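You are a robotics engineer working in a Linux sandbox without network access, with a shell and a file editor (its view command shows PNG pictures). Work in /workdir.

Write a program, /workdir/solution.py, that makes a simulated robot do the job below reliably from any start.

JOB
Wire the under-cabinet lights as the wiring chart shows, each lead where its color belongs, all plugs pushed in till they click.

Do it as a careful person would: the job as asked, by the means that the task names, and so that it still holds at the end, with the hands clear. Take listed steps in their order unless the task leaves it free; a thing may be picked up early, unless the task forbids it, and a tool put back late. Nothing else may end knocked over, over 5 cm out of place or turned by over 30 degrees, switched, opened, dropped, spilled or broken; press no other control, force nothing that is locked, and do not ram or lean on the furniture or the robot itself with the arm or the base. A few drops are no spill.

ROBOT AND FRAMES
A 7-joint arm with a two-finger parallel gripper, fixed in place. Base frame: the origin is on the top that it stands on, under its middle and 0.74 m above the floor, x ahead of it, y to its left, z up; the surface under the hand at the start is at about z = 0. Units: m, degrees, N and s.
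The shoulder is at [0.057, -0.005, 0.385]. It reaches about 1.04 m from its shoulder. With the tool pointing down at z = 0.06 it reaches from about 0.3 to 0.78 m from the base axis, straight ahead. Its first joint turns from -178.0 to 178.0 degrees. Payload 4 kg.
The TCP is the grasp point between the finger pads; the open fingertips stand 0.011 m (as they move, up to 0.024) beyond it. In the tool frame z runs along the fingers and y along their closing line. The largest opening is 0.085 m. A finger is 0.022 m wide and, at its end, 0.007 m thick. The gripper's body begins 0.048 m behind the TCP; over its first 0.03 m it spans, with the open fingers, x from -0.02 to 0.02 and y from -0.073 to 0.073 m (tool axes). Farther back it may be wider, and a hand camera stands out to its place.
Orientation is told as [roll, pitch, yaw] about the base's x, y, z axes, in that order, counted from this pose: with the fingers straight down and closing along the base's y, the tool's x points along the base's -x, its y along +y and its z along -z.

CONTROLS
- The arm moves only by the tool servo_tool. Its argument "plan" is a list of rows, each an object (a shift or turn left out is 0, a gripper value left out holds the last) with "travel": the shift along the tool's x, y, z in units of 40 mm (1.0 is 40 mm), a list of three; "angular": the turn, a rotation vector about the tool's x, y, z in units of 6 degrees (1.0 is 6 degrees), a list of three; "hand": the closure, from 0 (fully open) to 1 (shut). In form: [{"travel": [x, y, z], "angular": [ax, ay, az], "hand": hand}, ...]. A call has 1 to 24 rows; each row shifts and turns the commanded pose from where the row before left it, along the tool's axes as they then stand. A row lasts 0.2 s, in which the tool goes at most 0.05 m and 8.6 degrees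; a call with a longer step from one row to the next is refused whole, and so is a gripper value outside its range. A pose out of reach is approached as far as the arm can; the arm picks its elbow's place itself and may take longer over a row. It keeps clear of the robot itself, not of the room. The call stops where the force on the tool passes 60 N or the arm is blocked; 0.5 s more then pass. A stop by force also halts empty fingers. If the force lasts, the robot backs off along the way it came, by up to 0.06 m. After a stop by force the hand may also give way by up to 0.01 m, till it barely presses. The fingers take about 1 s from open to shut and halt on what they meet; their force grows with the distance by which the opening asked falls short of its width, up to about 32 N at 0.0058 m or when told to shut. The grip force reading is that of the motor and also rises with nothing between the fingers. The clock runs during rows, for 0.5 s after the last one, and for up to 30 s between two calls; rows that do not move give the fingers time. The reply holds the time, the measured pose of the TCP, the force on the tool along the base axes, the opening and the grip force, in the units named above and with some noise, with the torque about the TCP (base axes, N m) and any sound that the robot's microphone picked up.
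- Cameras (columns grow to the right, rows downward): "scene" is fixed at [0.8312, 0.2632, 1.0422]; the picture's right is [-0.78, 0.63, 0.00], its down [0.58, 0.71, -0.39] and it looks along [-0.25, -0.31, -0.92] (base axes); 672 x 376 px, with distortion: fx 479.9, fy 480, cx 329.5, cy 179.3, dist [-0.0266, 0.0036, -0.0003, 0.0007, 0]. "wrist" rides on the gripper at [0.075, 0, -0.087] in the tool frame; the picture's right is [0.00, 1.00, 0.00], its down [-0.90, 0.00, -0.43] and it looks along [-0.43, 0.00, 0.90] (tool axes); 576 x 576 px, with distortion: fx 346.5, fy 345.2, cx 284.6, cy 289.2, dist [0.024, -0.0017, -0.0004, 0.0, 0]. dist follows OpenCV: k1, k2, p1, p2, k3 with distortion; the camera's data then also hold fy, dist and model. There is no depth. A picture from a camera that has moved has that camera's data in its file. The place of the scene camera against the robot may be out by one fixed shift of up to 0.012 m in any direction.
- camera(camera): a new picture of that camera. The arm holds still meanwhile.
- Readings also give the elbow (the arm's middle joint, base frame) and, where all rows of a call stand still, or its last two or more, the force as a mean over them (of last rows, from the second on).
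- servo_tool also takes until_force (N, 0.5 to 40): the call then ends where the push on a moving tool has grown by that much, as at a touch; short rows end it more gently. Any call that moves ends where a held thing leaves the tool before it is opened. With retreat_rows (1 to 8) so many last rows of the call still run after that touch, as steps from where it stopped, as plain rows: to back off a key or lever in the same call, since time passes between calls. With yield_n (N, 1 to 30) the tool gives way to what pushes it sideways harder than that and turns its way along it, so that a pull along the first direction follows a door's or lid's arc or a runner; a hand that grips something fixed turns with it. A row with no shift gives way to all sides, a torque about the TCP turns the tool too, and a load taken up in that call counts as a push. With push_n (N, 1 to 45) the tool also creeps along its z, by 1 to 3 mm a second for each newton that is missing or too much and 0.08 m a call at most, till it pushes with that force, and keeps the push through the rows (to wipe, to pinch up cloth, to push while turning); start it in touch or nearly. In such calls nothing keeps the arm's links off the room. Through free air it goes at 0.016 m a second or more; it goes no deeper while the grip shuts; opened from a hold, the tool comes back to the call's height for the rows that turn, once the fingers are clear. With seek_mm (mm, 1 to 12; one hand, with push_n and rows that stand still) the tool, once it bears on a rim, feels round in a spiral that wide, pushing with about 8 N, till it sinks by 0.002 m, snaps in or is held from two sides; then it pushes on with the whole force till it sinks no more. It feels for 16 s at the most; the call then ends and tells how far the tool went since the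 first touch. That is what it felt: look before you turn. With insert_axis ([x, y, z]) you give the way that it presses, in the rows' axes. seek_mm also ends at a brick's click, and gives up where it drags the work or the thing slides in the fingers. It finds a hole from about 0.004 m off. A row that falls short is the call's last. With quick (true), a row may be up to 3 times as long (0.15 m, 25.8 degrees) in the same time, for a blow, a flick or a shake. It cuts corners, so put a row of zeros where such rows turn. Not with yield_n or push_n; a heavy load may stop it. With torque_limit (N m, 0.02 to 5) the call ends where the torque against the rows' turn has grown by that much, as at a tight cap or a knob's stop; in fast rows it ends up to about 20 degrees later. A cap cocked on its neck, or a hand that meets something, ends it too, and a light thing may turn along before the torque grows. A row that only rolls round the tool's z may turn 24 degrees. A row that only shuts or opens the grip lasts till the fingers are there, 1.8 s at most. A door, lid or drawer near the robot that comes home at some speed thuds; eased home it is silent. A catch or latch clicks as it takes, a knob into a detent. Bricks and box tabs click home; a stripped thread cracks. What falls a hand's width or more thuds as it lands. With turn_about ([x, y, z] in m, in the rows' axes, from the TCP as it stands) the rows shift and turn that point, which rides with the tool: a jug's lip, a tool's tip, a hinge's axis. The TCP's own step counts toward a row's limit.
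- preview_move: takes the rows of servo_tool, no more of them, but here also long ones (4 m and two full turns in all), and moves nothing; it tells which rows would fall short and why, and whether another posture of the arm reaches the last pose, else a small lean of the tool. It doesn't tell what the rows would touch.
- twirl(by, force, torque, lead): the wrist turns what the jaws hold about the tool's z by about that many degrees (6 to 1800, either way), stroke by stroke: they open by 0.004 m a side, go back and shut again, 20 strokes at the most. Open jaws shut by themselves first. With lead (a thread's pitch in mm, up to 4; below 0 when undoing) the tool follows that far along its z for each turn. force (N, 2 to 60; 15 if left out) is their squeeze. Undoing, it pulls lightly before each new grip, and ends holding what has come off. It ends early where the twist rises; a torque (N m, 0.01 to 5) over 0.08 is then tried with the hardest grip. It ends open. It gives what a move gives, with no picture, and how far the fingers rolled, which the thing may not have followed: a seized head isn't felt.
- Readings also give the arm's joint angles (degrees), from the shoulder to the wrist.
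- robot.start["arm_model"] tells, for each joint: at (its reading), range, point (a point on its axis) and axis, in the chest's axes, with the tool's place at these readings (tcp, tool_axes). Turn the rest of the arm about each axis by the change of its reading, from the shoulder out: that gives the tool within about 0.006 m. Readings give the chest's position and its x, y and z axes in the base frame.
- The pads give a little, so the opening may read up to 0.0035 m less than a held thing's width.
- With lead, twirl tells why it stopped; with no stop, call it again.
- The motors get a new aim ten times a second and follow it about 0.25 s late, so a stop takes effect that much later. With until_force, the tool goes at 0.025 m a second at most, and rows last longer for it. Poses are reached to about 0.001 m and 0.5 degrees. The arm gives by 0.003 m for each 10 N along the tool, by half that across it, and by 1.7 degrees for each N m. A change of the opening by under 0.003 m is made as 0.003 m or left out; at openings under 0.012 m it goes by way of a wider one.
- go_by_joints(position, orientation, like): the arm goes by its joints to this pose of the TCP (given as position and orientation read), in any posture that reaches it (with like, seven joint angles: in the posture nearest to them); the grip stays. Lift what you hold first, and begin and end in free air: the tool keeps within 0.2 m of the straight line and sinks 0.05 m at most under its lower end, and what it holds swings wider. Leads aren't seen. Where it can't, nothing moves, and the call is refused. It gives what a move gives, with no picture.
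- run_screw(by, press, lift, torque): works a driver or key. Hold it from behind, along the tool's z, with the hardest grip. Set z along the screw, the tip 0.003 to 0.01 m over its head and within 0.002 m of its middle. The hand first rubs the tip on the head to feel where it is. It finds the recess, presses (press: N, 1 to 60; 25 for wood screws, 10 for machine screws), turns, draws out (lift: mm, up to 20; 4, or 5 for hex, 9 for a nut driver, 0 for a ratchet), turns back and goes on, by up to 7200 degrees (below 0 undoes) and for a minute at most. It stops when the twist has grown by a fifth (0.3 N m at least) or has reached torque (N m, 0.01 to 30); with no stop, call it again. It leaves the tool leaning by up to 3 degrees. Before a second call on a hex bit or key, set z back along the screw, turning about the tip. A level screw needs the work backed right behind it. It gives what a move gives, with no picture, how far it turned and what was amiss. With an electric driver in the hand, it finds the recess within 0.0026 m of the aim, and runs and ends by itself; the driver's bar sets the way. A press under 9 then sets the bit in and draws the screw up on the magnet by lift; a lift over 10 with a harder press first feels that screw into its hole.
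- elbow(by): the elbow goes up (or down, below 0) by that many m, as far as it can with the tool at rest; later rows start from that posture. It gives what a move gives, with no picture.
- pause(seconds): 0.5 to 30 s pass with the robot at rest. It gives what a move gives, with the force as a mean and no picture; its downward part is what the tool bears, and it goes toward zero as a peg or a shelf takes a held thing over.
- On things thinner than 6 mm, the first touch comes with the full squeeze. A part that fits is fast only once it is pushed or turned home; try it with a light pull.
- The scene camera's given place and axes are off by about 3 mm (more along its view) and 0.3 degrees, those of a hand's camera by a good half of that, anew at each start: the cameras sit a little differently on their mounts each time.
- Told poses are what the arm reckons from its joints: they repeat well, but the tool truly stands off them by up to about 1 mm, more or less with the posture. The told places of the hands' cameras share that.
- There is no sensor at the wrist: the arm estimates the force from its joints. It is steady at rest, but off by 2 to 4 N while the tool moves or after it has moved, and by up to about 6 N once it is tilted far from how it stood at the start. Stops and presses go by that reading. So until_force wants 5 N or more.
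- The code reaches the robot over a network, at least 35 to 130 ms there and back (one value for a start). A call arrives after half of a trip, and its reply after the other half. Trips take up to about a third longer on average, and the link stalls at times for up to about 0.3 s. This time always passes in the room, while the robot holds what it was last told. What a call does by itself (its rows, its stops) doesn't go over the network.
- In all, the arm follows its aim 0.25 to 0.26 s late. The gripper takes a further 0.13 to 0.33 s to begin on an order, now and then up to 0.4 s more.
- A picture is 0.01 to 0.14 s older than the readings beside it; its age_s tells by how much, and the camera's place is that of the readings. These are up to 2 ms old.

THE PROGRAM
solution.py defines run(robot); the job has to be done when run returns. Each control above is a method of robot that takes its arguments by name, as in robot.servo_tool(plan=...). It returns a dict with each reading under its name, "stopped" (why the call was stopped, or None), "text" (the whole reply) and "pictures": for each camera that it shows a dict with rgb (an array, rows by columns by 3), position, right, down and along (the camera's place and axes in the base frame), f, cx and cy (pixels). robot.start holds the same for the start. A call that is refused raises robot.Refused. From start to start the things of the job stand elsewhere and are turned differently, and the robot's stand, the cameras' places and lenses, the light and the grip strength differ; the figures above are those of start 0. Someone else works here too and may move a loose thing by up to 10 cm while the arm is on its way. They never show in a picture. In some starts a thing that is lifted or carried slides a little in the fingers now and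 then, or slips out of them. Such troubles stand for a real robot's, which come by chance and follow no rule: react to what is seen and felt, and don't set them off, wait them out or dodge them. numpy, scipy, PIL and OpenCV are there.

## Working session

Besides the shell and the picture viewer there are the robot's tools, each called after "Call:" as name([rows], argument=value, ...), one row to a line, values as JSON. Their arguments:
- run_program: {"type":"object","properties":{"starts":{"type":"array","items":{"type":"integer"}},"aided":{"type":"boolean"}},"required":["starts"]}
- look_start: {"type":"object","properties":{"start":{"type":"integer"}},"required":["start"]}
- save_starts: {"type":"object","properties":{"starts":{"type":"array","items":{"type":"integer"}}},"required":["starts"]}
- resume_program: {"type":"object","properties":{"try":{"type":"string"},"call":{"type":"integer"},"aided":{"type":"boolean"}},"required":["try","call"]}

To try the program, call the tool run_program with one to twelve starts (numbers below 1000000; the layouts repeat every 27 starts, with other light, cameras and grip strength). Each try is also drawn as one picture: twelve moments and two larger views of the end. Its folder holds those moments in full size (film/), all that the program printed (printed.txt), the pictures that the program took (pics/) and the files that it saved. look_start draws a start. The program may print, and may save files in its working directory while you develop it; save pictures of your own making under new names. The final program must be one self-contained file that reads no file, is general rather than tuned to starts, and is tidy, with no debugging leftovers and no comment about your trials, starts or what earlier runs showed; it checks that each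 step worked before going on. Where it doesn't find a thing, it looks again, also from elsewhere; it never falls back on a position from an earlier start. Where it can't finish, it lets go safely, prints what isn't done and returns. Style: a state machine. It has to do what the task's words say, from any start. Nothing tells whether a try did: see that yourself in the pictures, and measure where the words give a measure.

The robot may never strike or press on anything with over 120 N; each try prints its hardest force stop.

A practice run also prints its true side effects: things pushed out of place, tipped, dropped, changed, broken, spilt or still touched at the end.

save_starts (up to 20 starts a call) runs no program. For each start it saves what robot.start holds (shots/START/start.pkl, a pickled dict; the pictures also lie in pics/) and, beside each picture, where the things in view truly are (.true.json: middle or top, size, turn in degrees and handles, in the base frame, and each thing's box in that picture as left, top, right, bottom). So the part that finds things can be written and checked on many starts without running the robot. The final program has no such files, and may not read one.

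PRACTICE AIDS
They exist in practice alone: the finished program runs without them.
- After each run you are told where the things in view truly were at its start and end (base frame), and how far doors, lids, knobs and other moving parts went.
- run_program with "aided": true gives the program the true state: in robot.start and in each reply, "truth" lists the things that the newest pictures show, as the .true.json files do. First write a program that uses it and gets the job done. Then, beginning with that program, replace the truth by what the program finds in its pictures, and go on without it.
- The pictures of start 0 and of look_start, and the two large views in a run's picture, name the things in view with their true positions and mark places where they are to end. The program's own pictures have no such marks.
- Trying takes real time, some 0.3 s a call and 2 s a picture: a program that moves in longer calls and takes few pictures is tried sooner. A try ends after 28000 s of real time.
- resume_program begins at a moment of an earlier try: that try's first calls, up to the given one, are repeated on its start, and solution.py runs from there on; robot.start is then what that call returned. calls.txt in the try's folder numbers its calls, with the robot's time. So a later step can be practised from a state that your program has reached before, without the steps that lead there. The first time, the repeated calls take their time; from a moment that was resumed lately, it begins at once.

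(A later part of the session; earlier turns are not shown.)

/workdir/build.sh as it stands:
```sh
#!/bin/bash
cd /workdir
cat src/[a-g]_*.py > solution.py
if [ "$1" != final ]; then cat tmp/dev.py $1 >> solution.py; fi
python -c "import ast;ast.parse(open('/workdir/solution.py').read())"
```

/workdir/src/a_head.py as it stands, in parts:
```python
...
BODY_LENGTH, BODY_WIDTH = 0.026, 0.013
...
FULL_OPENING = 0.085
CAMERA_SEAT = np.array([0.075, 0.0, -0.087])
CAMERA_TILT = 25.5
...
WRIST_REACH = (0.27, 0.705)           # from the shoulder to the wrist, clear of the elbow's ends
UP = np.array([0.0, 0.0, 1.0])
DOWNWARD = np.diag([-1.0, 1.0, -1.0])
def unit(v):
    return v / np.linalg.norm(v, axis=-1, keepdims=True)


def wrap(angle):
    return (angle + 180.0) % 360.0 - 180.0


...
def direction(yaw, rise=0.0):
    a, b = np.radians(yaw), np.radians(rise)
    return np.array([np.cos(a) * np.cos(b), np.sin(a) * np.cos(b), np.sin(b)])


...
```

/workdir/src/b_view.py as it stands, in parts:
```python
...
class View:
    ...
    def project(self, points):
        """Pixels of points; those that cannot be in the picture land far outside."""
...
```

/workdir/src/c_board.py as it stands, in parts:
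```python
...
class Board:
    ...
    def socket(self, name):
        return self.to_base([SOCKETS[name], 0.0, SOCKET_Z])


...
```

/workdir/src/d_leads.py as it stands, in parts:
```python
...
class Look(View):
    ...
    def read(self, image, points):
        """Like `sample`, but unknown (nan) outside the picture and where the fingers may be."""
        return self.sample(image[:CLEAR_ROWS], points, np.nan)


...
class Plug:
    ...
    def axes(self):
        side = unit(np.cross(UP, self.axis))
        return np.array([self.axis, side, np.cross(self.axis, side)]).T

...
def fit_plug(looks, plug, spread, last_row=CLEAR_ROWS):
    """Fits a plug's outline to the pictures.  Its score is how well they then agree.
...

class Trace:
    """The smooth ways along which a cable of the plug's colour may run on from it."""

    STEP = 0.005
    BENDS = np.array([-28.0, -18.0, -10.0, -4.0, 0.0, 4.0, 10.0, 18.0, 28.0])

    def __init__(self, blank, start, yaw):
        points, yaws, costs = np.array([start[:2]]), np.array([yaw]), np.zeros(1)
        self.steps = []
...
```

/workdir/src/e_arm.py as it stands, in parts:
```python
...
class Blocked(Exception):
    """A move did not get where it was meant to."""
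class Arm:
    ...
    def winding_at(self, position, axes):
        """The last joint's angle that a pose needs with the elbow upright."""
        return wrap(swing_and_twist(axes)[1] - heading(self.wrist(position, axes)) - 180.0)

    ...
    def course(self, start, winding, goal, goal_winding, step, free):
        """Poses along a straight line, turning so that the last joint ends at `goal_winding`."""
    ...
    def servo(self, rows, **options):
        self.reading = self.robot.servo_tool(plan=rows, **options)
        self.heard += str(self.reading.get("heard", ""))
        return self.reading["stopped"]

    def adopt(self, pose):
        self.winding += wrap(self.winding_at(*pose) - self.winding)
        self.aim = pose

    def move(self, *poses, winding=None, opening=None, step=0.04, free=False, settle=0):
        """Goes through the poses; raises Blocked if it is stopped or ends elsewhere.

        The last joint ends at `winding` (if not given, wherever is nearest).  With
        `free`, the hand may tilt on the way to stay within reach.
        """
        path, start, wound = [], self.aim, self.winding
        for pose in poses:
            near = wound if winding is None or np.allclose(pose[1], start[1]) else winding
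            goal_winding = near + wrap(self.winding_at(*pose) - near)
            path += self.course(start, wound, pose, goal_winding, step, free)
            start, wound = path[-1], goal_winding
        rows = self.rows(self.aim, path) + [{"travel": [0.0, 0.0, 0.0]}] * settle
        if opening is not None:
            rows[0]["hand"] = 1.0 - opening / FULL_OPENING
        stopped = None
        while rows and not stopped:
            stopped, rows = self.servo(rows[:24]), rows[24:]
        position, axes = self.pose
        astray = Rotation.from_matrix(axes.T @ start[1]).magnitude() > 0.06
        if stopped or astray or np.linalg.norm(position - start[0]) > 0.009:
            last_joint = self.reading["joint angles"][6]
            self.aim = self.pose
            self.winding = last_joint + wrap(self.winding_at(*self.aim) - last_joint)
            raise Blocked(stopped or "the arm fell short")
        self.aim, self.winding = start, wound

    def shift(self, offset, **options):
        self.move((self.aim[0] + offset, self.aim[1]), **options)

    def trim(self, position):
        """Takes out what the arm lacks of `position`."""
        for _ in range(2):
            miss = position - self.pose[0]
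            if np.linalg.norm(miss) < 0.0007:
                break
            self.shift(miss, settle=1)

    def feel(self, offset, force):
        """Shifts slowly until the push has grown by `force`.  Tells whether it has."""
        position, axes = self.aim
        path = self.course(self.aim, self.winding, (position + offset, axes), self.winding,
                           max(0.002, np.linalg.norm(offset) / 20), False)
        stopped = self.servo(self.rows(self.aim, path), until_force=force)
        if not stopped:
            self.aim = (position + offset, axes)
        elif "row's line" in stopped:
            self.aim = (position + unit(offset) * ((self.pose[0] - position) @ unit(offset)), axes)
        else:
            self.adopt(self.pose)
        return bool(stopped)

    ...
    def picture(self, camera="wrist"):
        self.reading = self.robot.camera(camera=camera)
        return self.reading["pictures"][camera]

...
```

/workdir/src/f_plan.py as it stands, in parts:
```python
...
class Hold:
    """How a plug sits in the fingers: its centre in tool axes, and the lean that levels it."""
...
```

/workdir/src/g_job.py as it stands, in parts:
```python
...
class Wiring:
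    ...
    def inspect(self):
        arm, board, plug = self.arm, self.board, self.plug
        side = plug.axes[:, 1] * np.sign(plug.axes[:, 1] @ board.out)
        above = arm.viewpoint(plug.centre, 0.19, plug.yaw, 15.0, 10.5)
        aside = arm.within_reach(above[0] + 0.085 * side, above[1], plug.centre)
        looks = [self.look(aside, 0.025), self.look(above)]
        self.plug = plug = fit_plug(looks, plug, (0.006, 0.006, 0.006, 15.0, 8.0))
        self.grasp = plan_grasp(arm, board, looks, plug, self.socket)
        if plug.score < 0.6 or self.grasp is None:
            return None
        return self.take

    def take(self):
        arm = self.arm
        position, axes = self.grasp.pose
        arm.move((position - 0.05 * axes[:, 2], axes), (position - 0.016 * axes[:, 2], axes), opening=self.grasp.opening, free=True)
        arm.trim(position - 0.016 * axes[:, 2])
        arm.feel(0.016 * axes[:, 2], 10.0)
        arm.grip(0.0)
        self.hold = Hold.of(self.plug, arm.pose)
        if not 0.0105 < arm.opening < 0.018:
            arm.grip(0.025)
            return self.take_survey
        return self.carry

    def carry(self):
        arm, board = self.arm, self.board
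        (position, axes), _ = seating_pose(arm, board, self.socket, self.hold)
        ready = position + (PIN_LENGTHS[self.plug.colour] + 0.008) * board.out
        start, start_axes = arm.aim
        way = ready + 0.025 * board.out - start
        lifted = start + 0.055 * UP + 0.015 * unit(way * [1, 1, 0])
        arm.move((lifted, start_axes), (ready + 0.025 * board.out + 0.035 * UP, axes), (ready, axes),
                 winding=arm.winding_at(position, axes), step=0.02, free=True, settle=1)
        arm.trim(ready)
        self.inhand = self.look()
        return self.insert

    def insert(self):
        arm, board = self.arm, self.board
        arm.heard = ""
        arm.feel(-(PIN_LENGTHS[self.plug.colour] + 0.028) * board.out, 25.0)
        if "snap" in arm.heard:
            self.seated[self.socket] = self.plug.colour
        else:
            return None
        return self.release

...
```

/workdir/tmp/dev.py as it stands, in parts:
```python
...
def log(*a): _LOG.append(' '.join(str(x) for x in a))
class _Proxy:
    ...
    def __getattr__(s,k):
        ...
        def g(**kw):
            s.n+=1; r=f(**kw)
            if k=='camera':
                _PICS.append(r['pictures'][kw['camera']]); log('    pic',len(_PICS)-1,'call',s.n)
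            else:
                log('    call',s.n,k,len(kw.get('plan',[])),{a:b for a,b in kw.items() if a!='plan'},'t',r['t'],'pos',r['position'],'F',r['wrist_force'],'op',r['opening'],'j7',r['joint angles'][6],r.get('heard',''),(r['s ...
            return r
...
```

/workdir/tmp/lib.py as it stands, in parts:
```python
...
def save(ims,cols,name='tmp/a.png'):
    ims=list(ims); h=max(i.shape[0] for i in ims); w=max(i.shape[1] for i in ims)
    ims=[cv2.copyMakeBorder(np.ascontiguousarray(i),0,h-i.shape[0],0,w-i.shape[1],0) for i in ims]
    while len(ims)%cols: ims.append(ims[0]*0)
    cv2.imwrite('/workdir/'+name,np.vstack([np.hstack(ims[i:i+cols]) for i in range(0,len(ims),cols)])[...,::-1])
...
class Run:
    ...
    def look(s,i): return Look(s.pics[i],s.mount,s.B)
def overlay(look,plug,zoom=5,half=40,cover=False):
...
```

View /workdir/tmp/a.png

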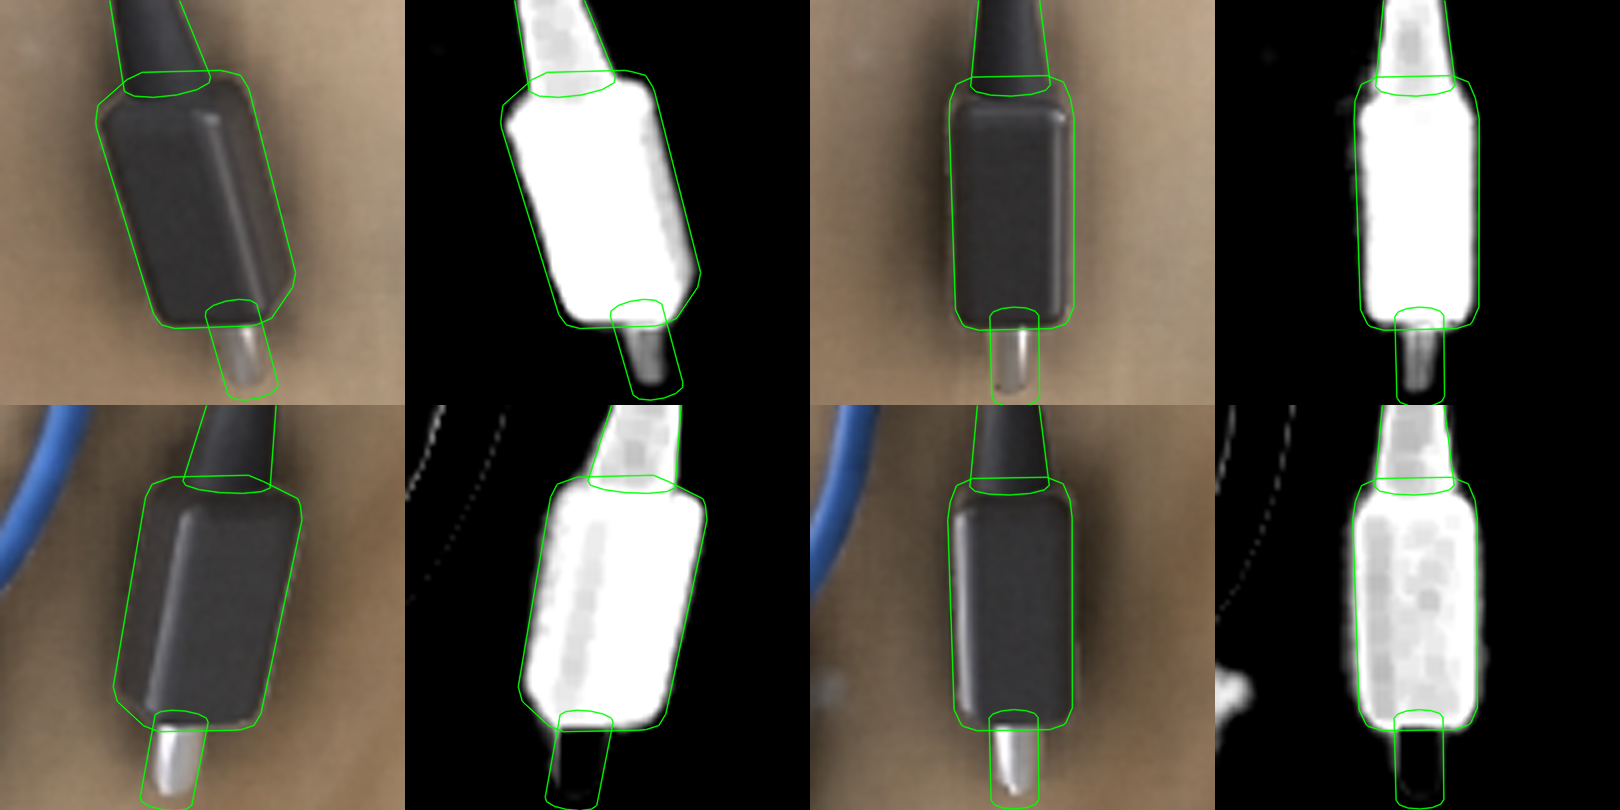

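```bash
cd /workdir; cat >> tmp/lib.py <<'EOF'
def tool_pose(look):
    """approximate tool pose from the told camera"""
    p=look.picture; r,d,a=(np.array(p[k]) for k in('right','down','along'))
    t=np.radians(CAMERA_TILT); A=np.array([-np.cos(t)*d-np.sin(t)*a,r,-np.sin(t)*d+np.cos(t)*a]).T
    return np.array(p['position'])-A@CAMERA_SEAT,A
EOF
cat > tmp/v8.py <<'EOF'
exec(open('/workdir/tmp/lib.py').read())
R=Run(sys.argv[1]); ims=[]
for name,call,npic,st in R.states:
    if name=='carry':
        L=R.look(npic-1); p=Hold(**st['hold']).plug(st['plug']['colour'],tool_pose(L))
        im=overlay(L,p,zoom=3,half=75); h=((L.project(R.B.socket(st['socket']))-np.round(L.project(p.centre))+75.5)*3).astype(int)
        cv2.circle(im,tuple(h),3,(255,0,255),-1)
        ims+=[im[:,125:-125],overlay(L,p,zoom=3,half=75,cover=True)[:,125:-125]]
save(ims,8)
EOF
python - <<'EOF'
s=open('/workdir/src/g_job.py').read()
s=s.replace('''        arm.trim(position - 0.016 * axes[:, 2])
''','').replace('''        arm.trim(ready)
''','')
s=s.replace('''        self.plug = plug = fit_plug(looks, plug, (0.006, 0.006, 0.006, 15.0, 8.0))
''','''        self.plug = plug = place_plug(looks, board, plug)
''')
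s=s.replace('''        arm.move((lifted, start_axes), (ready + 0.025 * board.out + 0.035 * UP, axes), (ready, axes),
                 winding=arm.winding_at(position, axes), step=0.02, free=True, settle=1)
''','''        arm.move((lifted, start_axes), (ready + 0.025 * board.out + 0.035 * UP, axes), (ready + 0.01 * board.out, axes),
                 winding=arm.winding_at(position, axes), step=0.02, free=True)
        arm.move((ready, axes), step=0.004, settle=1)
''')
s=s.replace('''        if "snap" in arm.heard:
            self.seated[self.socket] = self.plug.colour
        else:
            return None
''','''        if "snap" not in arm.heard:
            self.look()
            arm.servo([{"travel": [0.0, 0.0, 0.0]}] * 2, push_n=24.0, seek_mm=5.0, insert_axis=(-board.out @ arm.aim[1]).tolist())
            log(arm.reading["text"])
            arm.adopt(arm.pose)
            self.look()
        if "snap" not in arm.heard:
            return None
        self.seated[self.socket] = self.plug.colour
''')
open('/workdir/src/g_job.py','w').write(s)
s=open('/workdir/src/e_arm.py').read()
a=s.index('    def trim('); b=s.index('    def feel(')
open('/workdir/src/e_arm.py','w').write(s[:a]+s[b:])
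s=open('/workdir/src/d_leads.py').read()
s=s.replace('''class Trace:''','''def place_plug(looks, board, plug):
    """A loose plug's pose from two looks: flat on the table unless it plainly lies higher."""
    plug = fit_plug(looks, plug, (0.006, 0.006, 0.006, 15.0, 8.0))
    if plug.centre[2] - board.z > BODY_WIDTH / 2 + 0.0018:
        return plug
    flat = Plug(plug.colour, np.r_[plug.centre[:2], board.z + BODY_WIDTH / 2 + 0.0003], direction(plug.yaw))
    return fit_plug(looks, flat, (0.003, 0.003, 0.00002, 8.0, 0.1))


class Trace:''')
open('/workdir/src/d_leads.py','w').write(s)
EOF
python tmp/v8.py 011_start0; ./build.sh
```

```text
(no output)
```

View /workdir/tmp/a.png

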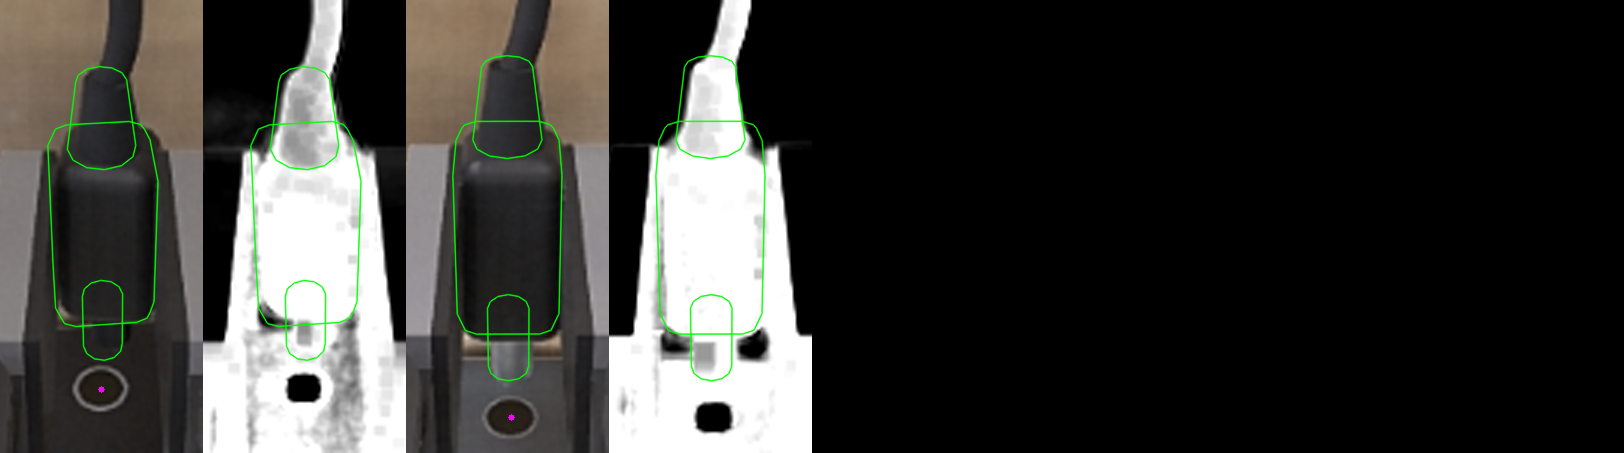

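Call:
run_program(starts=[0,18,24])

```text
start 0: the program ran to its end; ended at 113 s after 66 calls; force stops 0; side effects: none; picture: runs/013_start0/film.png
truly, at the start (base frame, m): black lead middle [0.592, -0.154, 0.003]; black plug middle [0.715, -0.265, 0.007], turned -156.0 degrees; black plug middle [0.468, -0.042, 0.007], turned -163.0 degrees; blue lead middle [0.651, -0.14, 0.003]; blue plug middle [0.778, -0.252, 0.007], turned -171.0 degrees; blue plug middle [0.525, -0.028, 0.007], turned -180.0 degrees; red lead middle [0.769, -0.143, 0.003]; red plug middle [0.873, -0.274, 0.007], turned -172.0 degrees; red plug middle [0.666, -0.012, 0.007], turned -161.0 degrees; yellow lead middle [0.319, 0.12, 0.003]; yellow plug middle [0.454, 0.023, 0.007], turned 78.0 degrees; yellow plug middle [0.184, 0.218, 0.007], turned 73.0 degrees; yellow lead middle [0.447, 0.236, 0.003]; yellow plug middle [0.573, 0.127, 0.007], turned 73.0 degrees; yellow plug middle [0.32, 0.344, 0.007], turned 69.0 degrees; yellow lead middle [0.402, 0.193, 0.003]
truly, at the end (base frame, m): black lead middle [0.698, -0.17, 0.019]; black plug middle [0.692, -0.284, 0.032], turned -37.0 degrees; black plug middle [0.596, -0.188, 0.032], turned -164.0 degrees; blue lead middle [0.651, -0.14, 0.003]; blue plug middle [0.778, -0.252, 0.007], turned -155.0 degrees; blue plug middle [0.525, -0.028, 0.007], turned -153.0 degrees; red lead middle [0.769, -0.143, 0.003]; red plug middle [0.873, -0.274, 0.007], turned -172.0 degrees; red plug middle [0.666, -0.012, 0.007], turned -161.0 degrees; yellow lead middle [0.357, 0.157, 0.01]; yellow plug middle [0.37, 0.038, 0.032], turned 47.0 degrees; yellow plug middle [0.22, 0.223, 0.007], turned 72.0 degrees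; yellow lead middle [0.447, 0.236, 0.003]; yellow plug middle [0.573, 0.127, 0.007], turned 73.0 degrees; yellow plug middle [0.32, 0.344, 0.007], turned 69.0 degrees; yellow lead middle [0.402, 0.193, 0.003]
, board.inward_yaw, 0.0, 15.0))
             ~~~~~~~~~^^^^^^^^^^^^^^^^^^^^^^^^^^^^^^^^^^^^^^^^^^^^^^^^^^^^^^^^^^^^^^^^^^^^^^^^^^^^^^^
  File "solution.py", line 863, in look
    self.arm.travel(pose, opening)
    ~~~~~~~~~~~~~~~^^^^^^^^^^^^^^^
  File "solution.py", line 729, in travel
    self.move(*poses, winding=self.winding_at(*pose), opening=opening, free=True, settle=1)
    ~~~~~~~~~^^^^^^^^^^^^^^^^^^^^^^^^^^^^^^^^^^^^^^^^^^^^^^^^^^^^^^^^^^^^^^^^^^^^^^^^^^^^^^
  File "solution.py", line 687, in move
    raise Blocked(stopped or "the arm fell short")
<run_path>.Blocked: the arm fell short

seated 3 calls 66 t 112.7

start 18: the program ran to its end; ended at 79 s after 49 calls; force stops 0; side effects: none; picture: runs/013_start18/film.png
truly, at the start (base frame, m): black lead middle [0.55, -0.105, 0.003]; black plug middle [0.684, -0.205, 0.007], turned -151.0 degrees; black plug middle [0.417, -0.005, 0.007], turned -158.0 degrees; blue lead middle [0.638, -0.093, 0.003]; blue plug middle [0.76, -0.21, 0.007], turned -173.0 degrees; blue plug middle [0.517, 0.024, 0.007], turned 178.0 degrees; red lead middle [0.667, -0.053, 0.003]; red plug middle [0.794, -0.16, 0.007], turned -160.0 degrees; red plug middle [0.539, 0.054, 0.007], turned -150.0 degrees; yellow lead middle [0.234, 0.221, 0.003]; yellow plug middle [0.368, 0.122, 0.007], turned 75.0 degrees; yellow plug middle [0.1, 0.321, 0.007], turned 73.0 degrees; yellow lead middle [0.358, 0.298, 0.003]; yellow plug middle [0.479, 0.183, 0.007], turned 70.0 degrees; yellow plug middle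 [0.237, 0.413, 0.007], turned 66.0 degrees; yellow lead middle [0.482, 0.283, 0.003]
truly, at the end (base frame, m): black lead middle [0.627, -0.1, 0.016]; black plug middle [0.621, -0.213, 0.032], turned 3.0 degrees; black plug middle [0.526, -0.118, 0.032], turned 60.0 degrees; blue lead middle [0.638, -0.093, 0.003]; blue plug middle [0.76, -0.21, 0.007], turned -163.0 degrees; blue plug middle [0.517, 0.024, 0.007], turned 180.0 degrees; red lead middle [0.667, -0.053, 0.003]; red plug middle [0.794, -0.16, 0.007], turned -150.0 degrees; red plug middle [0.539, 0.054, 0.007], turned -142.0 degrees; yellow lead middle [0.234, 0.221, 0.003]; yellow plug middle [0.368, 0.122, 0.007], turned 75.0 degrees; yellow plug middle [0.1, 0.321, 0.007], turned 73.0 degrees; yellow lead middle [0.358, 0.298, 0.003]; yellow plug middle [0.479, 0.183, 0.007], turned 70.0 degrees; yellow plug middle [0.237, 0.413, 0.007], turned 66.0 degrees; yellow lead middle [0.482, 0.283, 0.003]
, board.inward_yaw, 0.0, 15.0))
             ~~~~~~~~~^^^^^^^^^^^^^^^^^^^^^^^^^^^^^^^^^^^^^^^^^^^^^^^^^^^^^^^^^^^^^^^^^^^^^^^^^^^^^^^
  File "solution.py", line 863, in look
    self.arm.travel(pose, opening)
    ~~~~~~~~~~~~~~~^^^^^^^^^^^^^^^
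  File "solution.py", line 729, in travel
    self.move(*poses, winding=self.winding_at(*pose), opening=opening, free=True, settle=1)
    ~~~~~~~~~^^^^^^^^^^^^^^^^^^^^^^^^^^^^^^^^^^^^^^^^^^^^^^^^^^^^^^^^^^^^^^^^^^^^^^^^^^^^^^
  File "solution.py", line 687, in move
    raise Blocked(stopped or "the arm fell short")
<run_path>.Blocked: the arm fell short

seated 2 calls 49 t 79.1

start 24: the program crashed; ended at 65 s after 40 calls; force stops 0; side effects: none; picture: runs/013_start24/film.png
truly, at the start (base frame, m): black lead middle [0.311, 0.234, 0.003]; black plug middle [0.32, 0.068, 0.007], turned 160.0 degrees; black plug middle [0.303, 0.401, 0.007], turned 152.0 degrees; blue lead middle [0.368, 0.202, 0.003]; blue plug middle [0.377, 0.033, 0.007], turned 144.0 degrees; blue plug middle [0.358, 0.371, 0.007], turned 135.0 degrees; red lead middle [0.462, 0.212, 0.003]; red plug middle [0.494, 0.049, 0.007], turned 161.0 degrees; red plug middle [0.43, 0.376, 0.007], turned 171.0 degrees; yellow lead middle [0.297, 0.665, 0.003]; yellow plug middle [0.307, 0.499, 0.007], turned 25.0 degrees; yellow plug middle [0.286, 0.832, 0.007], turned 23.0 degrees; yellow lead middle [0.36, 0.656, 0.003]; yellow plug middle [0.36, 0.49, 0.007], turned 24.0 degrees; yellow plug middle [0.362, 0.823, 0.007], turned 19.0 degrees; yellow lead middle [0.55, 0.533, 0.003]
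truly, at the end (base frame, m): black lead middle [0.311, 0.234, 0.003]; black plug middle [0.32, 0.068, 0.007], turned 160.0 degrees; black plug middle [0.303, 0.401, 0.007], turned 152.0 degrees; blue lead middle [0.368, 0.202, 0.003]; blue plug middle [0.377, 0.033, 0.007], turned 144.0 degrees; blue plug middle [0.358, 0.371, 0.007], turned 135.0 degrees; red lead middle [0.462, 0.212, 0.003]; red plug middle [0.494, 0.049, 0.007], turned 161.0 degrees; red plug middle [0.43, 0.376, 0.007], turned 171.0 degrees; yellow lead middle [0.362, 0.659, 0.013]; yellow plug middle [0.288, 0.565, 0.033], turned -51.0 degrees; yellow plug middle [0.311, 0.803, 0.007], turned 67.0 degrees; yellow lead middle [0.36, 0.656, 0.003]; yellow plug middle [0.36, 0.49, 0.007], turned 18.0 degrees; yellow plug middle [0.362, 0.823, 0.007], turned -33.0 degrees; yellow lead middle [0.55, 0.533, 0.003]
Traceback (most recent call last):
  File "solution.py", line 1038, in run
    print('seated',len(w.seated),'calls',w.robot.n,'t',w.arm.reading['t'])
                                                       ~~~~~~~~~~~~~^^^^^
KeyError: 't'
```

```bash
cd /workdir; grep -v "    pic" runs/013_start0/log.txt | cut -c1-200 | tail -n 42 | head -22; echo; grep -v "    pic" runs/013_start18/log.txt | cut -c1-200 | tail -n 28 | head -8; tail -5 runs/013_start24/calls.txt | cut -c1-300; tail -3 runs/013_start0/calls.txt | cut -c1-600
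```

```text
    call 53 servo_tool 16 {} t 89.8 pos [0.5234, 0.0782, 0.1035] F [1.0, -3.0, 0.9] op 0.0239 j7 90.7  
    call 55 servo_tool 4 {} t 91.3 pos [0.4744, 0.0085, 0.1037] F [0.7, -1.4, 0.9] op 0.0239 j7 92.3  
< inspect  yellow [90.3997 61.0099  6.7896] yaw -170 rise 0 sc 0.82 -> splitter 2 grasp cost 0.00 op 0.025 low 1.3 => take cpu 0.4
> take
    call 57 servo_tool 2 {} t 93.4 pos [0.4532, 0.0228, 0.0409] F [0.5, -2.2, -0.6] op 0.0239 j7 79.5  
    call 58 servo_tool 8 {'until_force': 10.0} t 95.6 pos [0.4528, 0.0234, 0.0252] F [-0.4, -2.0, 0.8] op 0.0239 j7 77.2  
    call 59 servo_tool 1 {} t 97.7 pos [0.4527, 0.0234, 0.0253] F [-0.5, -2.1, 1.5] op 0.0129 j7 77.2  
< take [-1.7359 -0.     19.2051] -0.2 op 0.0129 => carry cpu 0.0
> carry
    call 60 servo_tool 20 {} t 102.2 pos [0.3916, 0.0595, 0.0513] F [-0.2, -0.1, 1.0] op 0.0133 j7 -5.1  
    call 61 servo_tool 4 {} t 103.6 pos [0.3851, 0.053, 0.0506] F [1.8, -0.2, 1.6] op 0.0133 j7 -5.0  
< carry  => insert cpu 0.1
> insert
    call 63 servo_tool 19 {'until_force': 25.0} t 108.4 pos [0.3707, 0.0378, 0.0509] F [2.4, 0.2, -0.1] op 0.0129 j7 -3.2 snap stopped in row 19: the force on the tool changed by as much as was asked;
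< insert  => release cpu 0.0
> release
    call 64 servo_tool 1 {} t 109.6 pos [0.3706, 0.0377, 0.0509] F [1.6, -0.3, -0.2] op 0.0239 j7 -3.2  
    call 65 servo_tool 2 {} t 110.6 pos [0.3717, 0.0391, 0.0915] F [0.7, -0.1, 0.1] op 0.0239 j7 -2.6  
< release  => take_survey cpu 0.0
> take_survey
    call 66 servo_tool 8 {} t 112.7 pos [0.3908, 0.1018, 0.3529] F [0.6, -0.8, -0.9] op 0.0239 j7 32.7  
Traceback (most recent call last):

< insert  => release cpu 0.0
> release
    call 47 servo_tool 1 {} t 76.0 pos [0.5266, -0.117, 0.0513] F [0.6, 0.5, 1.4] op 0.024 j7 57.1  
    call 48 servo_tool 2 {} t 76.9 pos [0.5277, -0.1154, 0.092] F [-0.8, 0.5, 0.0] op 0.024 j7 56.9  
< release  => take_survey cpu 0.0
> take_survey
    call 49 servo_tool 8 {} t 79.1 pos [0.5933, -0.1014, 0.3553] F [0.0, 0.6, 0.0] op 0.024 j7 61.2  
Traceback (most recent call last):
36 58.7 s camera
37 63.7 s servo_tool
38 63.8 s camera
39 65.1 s servo_tool
40 65.2 s camera
64 109.6 s servo_tool
65 110.6 s servo_tool
66 112.7 s servo_tool
```

```bash
cd /workdir; python - <<'EOF'
s=open('/workdir/src/e_arm.py').read()
a=s.index('    def move('); b=s.index('    def shift(')
s=s[:a]+'''    def miss(self, goal):
        """How far the tool is from a pose, a degree counting as two millimetres."""
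        position, axes = self.pose
        angle = np.degrees(Rotation.from_matrix(axes.T @ goal[1]).magnitude())
        return max(np.linalg.norm(position - goal[0]), 0.002 * angle)

    def move(self, *poses, winding=None, opening=None, step=0.035, free=False):
        """Goes through the poses; raises Blocked if it is stopped or ends elsewhere.

        The last joint ends at `winding` (if not given, wherever is nearest).  With
        `free`, the hand may tilt on the way to stay within reach.
        """
        path, start, wound = [], self.aim, self.winding
        for pose in poses:
            near = wound if winding is None or np.allclose(pose[1], start[1]) else winding
            goal_winding = near + wrap(self.winding_at(*pose) - near)
            path += self.course(start, wound, pose, goal_winding, step, free)
            start, wound = path[-1], goal_winding
        rows = self.rows(self.aim, path) + [STILL]
        if opening is not None:
            rows[0]["hand"] = 1.0 - opening / FULL_OPENING
        stopped = None
        while rows and not stopped:
            stopped, rows = self.servo(rows[:24]), rows[24:]
        for _ in range(3):
            if not stopped and self.miss(start) > 0.0025:
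                stopped = self.servo([STILL])
        if stopped or self.miss(start) > 0.009:
            last_joint = self.reading["joint angles"][6]
            self.aim = self.pose
            self.winding = last_joint + wrap(self.winding_at(*self.aim) - last_joint)
            raise Blocked(stopped or "the arm fell short")
        self.aim, self.winding = start, wound

'''+s[b:]
s=s.replace(", free=True, settle=1)",", free=True)")
s=s.replace('''        self.reading = self.robot.camera(camera=camera)
        return self.reading["pictures"][camera]''','''        return self.robot.camera(camera=camera)["pictures"][camera]''')
s=s.replace('''        if not stopped:
            self.aim = (position + offset, axes)
        elif "row's line" in stopped:
            self.aim = (position + unit(offset) * ((self.pose[0] - position) @ unit(offset)), axes)
        else:
            self.adopt(self.pose)
        return bool(stopped)''','''        got = position + unit(offset) * ((self.pose[0] - position) @ unit(offset))
        if not stopped:
            self.aim = (position + offset, axes)
            if np.linalg.norm(got - self.aim[0]) > 0.002:
                self.move((got, axes), step=0.005)
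        elif "row's line" in stopped:
            self.aim = (got, axes)
        else:
            self.adopt(self.pose)
        return bool(stopped)''')
open('/workdir/src/e_arm.py','w').write(s)
s=open('/workdir/src/a_head.py').read()
s=s.replace("UP = np.array",'STILL = {"travel": [0.0, 0.0, 0.0]}\nUP = np.array')
open('/workdir/src/a_head.py','w').write(s)
s=open('/workdir/src/g_job.py').read()
s=s.replace(", step=0.004, settle=1)",", step=0.004)").replace("+ 0.028) * board.out","+ 0.032) * board.out")
open('/workdir/src/g_job.py','w').write(s)
s=open('/workdir/tmp/dev.py').read()
s=s.replace("log('    pic',len(_PICS)-1,'call',s.n)","log('    pic',len(_PICS)-1,'call',s.n,list(r) if len(_PICS)==1 else '')")
open('/workdir/tmp/dev.py','w').write(s)
EOF
./build.sh
```

```text
(no output)
```

Call:
run_program(starts=[0,18])

```text
start 0: the program ran to its end; ended at 58 s after 38 calls; force stops 0; side effects: none; picture: runs/014_start0/film.png
truly, at the start (base frame, m): black lead middle [0.592, -0.154, 0.003]; black plug middle [0.715, -0.265, 0.007], turned -156.0 degrees; black plug middle [0.468, -0.042, 0.007], turned -163.0 degrees; blue lead middle [0.651, -0.14, 0.003]; blue plug middle [0.778, -0.252, 0.007], turned -171.0 degrees; blue plug middle [0.525, -0.028, 0.007], turned -180.0 degrees; red lead middle [0.769, -0.143, 0.003]; red plug middle [0.873, -0.274, 0.007], turned -172.0 degrees; red plug middle [0.666, -0.012, 0.007], turned -161.0 degrees; yellow lead middle [0.319, 0.12, 0.003]; yellow plug middle [0.454, 0.023, 0.007], turned 78.0 degrees; yellow plug middle [0.184, 0.218, 0.007], turned 73.0 degrees; yellow lead middle [0.447, 0.236, 0.003]; yellow plug middle [0.573, 0.127, 0.007], turned 73.0 degrees; yellow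 plug middle [0.32, 0.344, 0.007], turned 69.0 degrees; yellow lead middle [0.402, 0.193, 0.003]
truly, at the end (base frame, m): black lead middle [0.666, -0.153, 0.013]; black plug middle [0.692, -0.284, 0.033], turned -35.0 degrees; black plug middle [0.534, -0.069, 0.007], turned 160.0 degrees; blue lead middle [0.651, -0.14, 0.003]; blue plug middle [0.778, -0.252, 0.007], turned -167.0 degrees; blue plug middle [0.525, -0.028, 0.007], turned -162.0 degrees; red lead middle [0.769, -0.143, 0.003]; red plug middle [0.873, -0.274, 0.007], turned -172.0 degrees; red plug middle [0.666, -0.012, 0.007], turned -161.0 degrees; yellow lead middle [0.319, 0.12, 0.003]; yellow plug middle [0.454, 0.023, 0.007], turned 78.0 degrees; yellow plug middle [0.184, 0.218, 0.007], turned 73.0 degrees; yellow lead middle [0.447, 0.236, 0.003]; yellow plug middle [0.573, 0.127, 0.007], turned 73.0 degrees; yellow plug middle [0.32, 0.344, 0.007], turned 69.0 degrees; yellow lead middle [0.402, 0.193, 0.003]
([u, 0.14, 0]), 0.45, board.inward_yaw, 0.0, 15.0))
             ~~~~~~~~~^^^^^^^^^^^^^^^^^^^^^^^^^^^^^^^^^^^^^^^^^^^^^^^^^^^^^^^^^^^^^^^^^^^^^^^^^^^^^^^
  File "solution.py", line 873, in look
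    self.arm.travel(pose, opening)
    ~~~~~~~~~~~~~~~^^^^^^^^^^^^^^^
  File "solution.py", line 739, in travel
    self.move(*poses, winding=self.winding_at(*pose), opening=opening, free=True)
    ~~~~~~~~~^^^^^^^^^^^^^^^^^^^^^^^^^^^^^^^^^^^^^^^^^^^^^^^^^^^^^^^^^^^^^^^^^^^^
  File "solution.py", line 695, in move
    raise Blocked(stopped or "the arm fell short")
<run_path>.Blocked: the arm fell short

seated 1 calls 38 t 57.5

start 18: the program ran to its end; ended at 58 s after 38 calls; force stops 0; side effects: none; picture: runs/014_start18/film.png
truly, at the start (base frame, m): black lead middle [0.55, -0.105, 0.003]; black plug middle [0.684, -0.205, 0.007], turned -151.0 degrees; black plug middle [0.417, -0.005, 0.007], turned -158.0 degrees; blue lead middle [0.638, -0.093, 0.003]; blue plug middle [0.76, -0.21, 0.007], turned -173.0 degrees; blue plug middle [0.517, 0.024, 0.007], turned 178.0 degrees; red lead middle [0.667, -0.053, 0.003]; red plug middle [0.794, -0.16, 0.007], turned -160.0 degrees; red plug middle [0.539, 0.054, 0.007], turned -150.0 degrees; yellow lead middle [0.234, 0.221, 0.003]; yellow plug middle [0.368, 0.122, 0.007], turned 75.0 degrees; yellow plug middle [0.1, 0.321, 0.007], turned 73.0 degrees; yellow lead middle [0.358, 0.298, 0.003]; yellow plug middle [0.479, 0.183, 0.007], turned 70.0 degrees; yellow plug middle [0.237, 0.413, 0.007], turned 66.0 degrees; yellow lead middle [0.482, 0.283, 0.003]
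truly, at the end (base frame, m): black lead middle [0.595, -0.083, 0.01]; black plug middle [0.621, -0.213, 0.032], turned -111.0 degrees; black plug middle [0.461, -0.009, 0.007], turned 82.0 degrees; blue lead middle [0.638, -0.093, 0.003]; blue plug middle [0.76, -0.21, 0.007], turned -159.0 degrees; blue plug middle [0.517, 0.024, 0.007], turned -169.0 degrees; red lead middle [0.667, -0.053, 0.003]; red plug middle [0.794, -0.16, 0.007], turned -160.0 degrees; red plug middle [0.539, 0.054, 0.007], turned -150.0 degrees; yellow lead middle [0.234, 0.221, 0.003]; yellow plug middle [0.368, 0.122, 0.007], turned 75.0 degrees; yellow plug middle [0.1, 0.321, 0.007], turned 73.0 degrees; yellow lead middle [0.358, 0.298, 0.003]; yellow plug middle [0.479, 0.183, 0.007], turned 70.0 degrees; yellow plug middle [0.237, 0.413, 0.007], turned 66.0 degrees; yellow lead middle [0.482, 0.283, 0.003]
([u, 0.14, 0]), 0.45, board.inward_yaw, 0.0, 15.0))
             ~~~~~~~~~^^^^^^^^^^^^^^^^^^^^^^^^^^^^^^^^^^^^^^^^^^^^^^^^^^^^^^^^^^^^^^^^^^^^^^^^^^^^^^^
  File "solution.py", line 873, in look
    self.arm.travel(pose, opening)
    ~~~~~~~~~~~~~~~^^^^^^^^^^^^^^^
  File "solution.py", line 739, in travel
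    self.move(*poses, winding=self.winding_at(*pose), opening=opening, free=True)
    ~~~~~~~~~^^^^^^^^^^^^^^^^^^^^^^^^^^^^^^^^^^^^^^^^^^^^^^^^^^^^^^^^^^^^^^^^^^^^
  File "solution.py", line 695, in move
    raise Blocked(stopped or "the arm fell short")
<run_path>.Blocked: the arm fell short

seated 1 calls 38 t 58.0
```

```bash
cd /workdir; cut -c1-230 runs/014_start0/log.txt | sed -n '3,8p;19,56p' | grep -v "  pic [1-9]"
```

```text
> calibrate
    call 1 servo_tool 21 {} t 5.0 pos [0.3843, 0.088, 0.366] F [2.0, -1.9, 0.4] op 0.0851 j7 26.1  
    pic 0 call 2 ['stopped', 'text', 'taken', 'pictures']
    call 3 servo_tool 12 {} t 8.1 pos [0.6396, -0.193, 0.3658] F [0.6, -1.3, 0.6] op 0.0851 j7 53.1  
    call 5 servo_tool 8 {} t 10.4 pos [0.6019, -0.1801, 0.1332] F [0.2, -0.9, 1.3] op 0.0851 j7 51.7  
> take_survey
    call 15 servo_tool 8 {} t 22.3 pos [0.3986, 0.1079, 0.3509] F [-0.3, -1.1, 0.4] op 0.0851 j7 31.3  
    call 17 servo_tool 13 {} t 25.6 pos [0.6732, -0.1684, 0.3502] F [-1.0, -1.6, 0.4] op 0.0851 j7 57.2  
< take_survey  => choose cpu 0.1
> choose
< choose  black [-296.7542   44.0339    7.9986] yaw -178 rise -0 sc 0.77 -> driver OUT => inspect cpu 1.1
> inspect
    call 19 servo_tool 15 {} t 30.6 pos [0.7779, -0.2154, 0.1109] F [-0.2, -2.3, 1.1] op 0.0247 j7 143.7  
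    call 21 servo_tool 4 {} t 32.3 pos [0.7276, -0.279, 0.1062] F [1.0, -0.8, 1.3] op 0.0247 j7 150.3  
< inspect  black [-296.7624   43.3312    6.7982] yaw -177 rise 0 sc 0.89 -> driver OUT grasp cost 0.64 op 0.025 low 1.4 => take cpu 0.3
> take
    call 23 servo_tool 4 {} t 34.0 pos [0.7134, -0.2546, 0.0457] F [-0.7, -2.1, 0.5] op 0.0247 j7 137.4  
    call 24 servo_tool 8 {'until_force': 10.0} t 36.1 pos [0.7135, -0.2585, 0.03] F [0.8, -1.0, 1.7] op 0.0247 j7 137.6  
    call 25 servo_tool 1 {} t 37.6 pos [0.7135, -0.2584, 0.0303] F [0.8, -1.0, 2.2] op 0.0137 j7 138.0  
< take [-1.3379  0.     24.7659] 8.2 op 0.0137 => carry cpu 0.0
> carry
    call 26 servo_tool 20 {} t 42.2 pos [0.7122, -0.2604, 0.056] F [0.9, -1.7, 1.0] op 0.0137 j7 53.4  
    call 27 servo_tool 4 {} t 43.5 pos [0.7056, -0.2674, 0.0557] F [1.2, -1.8, 0.6] op 0.0137 j7 53.7  
< carry  => insert cpu 0.1
> insert
    call 29 servo_tool 20 {'until_force': 25.0} t 48.2 pos [0.6929, -0.2785, 0.0566] F [2.4, 0.4, 1.0] op 0.0133 j7 54.9 snap stopped in row 20: the force on the tool changed by as much as was asked; the commanded pose now lies on
< insert  => release cpu 0.0
> release
    call 30 servo_tool 1 {} t 49.4 pos [0.6929, -0.2786, 0.0566] F [1.8, -0.6, 1.2] op 0.0239 j7 54.9  
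    call 31 servo_tool 3 {} t 50.5 pos [0.6949, -0.2701, 0.0967] F [1.0, -1.2, 0.4] op 0.0239 j7 54.8  
    call 32 servo_tool 1 {} t 51.3 pos [0.6948, -0.2704, 0.0963] F [1.0, -1.1, 0.5] op 0.0239 j7 54.8  
    call 33 servo_tool 1 {} t 52.1 pos [0.6948, -0.2704, 0.0964] F [1.0, -1.0, 0.5] op 0.0239 j7 54.8  
    call 34 servo_tool 1 {} t 52.8 pos [0.6948, -0.2704, 0.0964] F [1.0, -1.2, 0.5] op 0.0239 j7 54.8  
< release  => take_survey cpu 0.0
> take_survey
    call 35 servo_tool 9 {} t 55.2 pos [0.6625, -0.1722, 0.3525] F [1.1, -2.2, 1.0] op 0.0239 j7 59.1  
    call 36 servo_tool 1 {} t 56.0 pos [0.6624, -0.1722, 0.3522] F [1.2, -1.9, 1.0] op 0.0239 j7 59.1  
    call 37 servo_tool 1 {} t 56.7 pos [0.6624, -0.1722, 0.3523] F [1.1, -2.0, 0.9] op 0.0239 j7 59.1  
```

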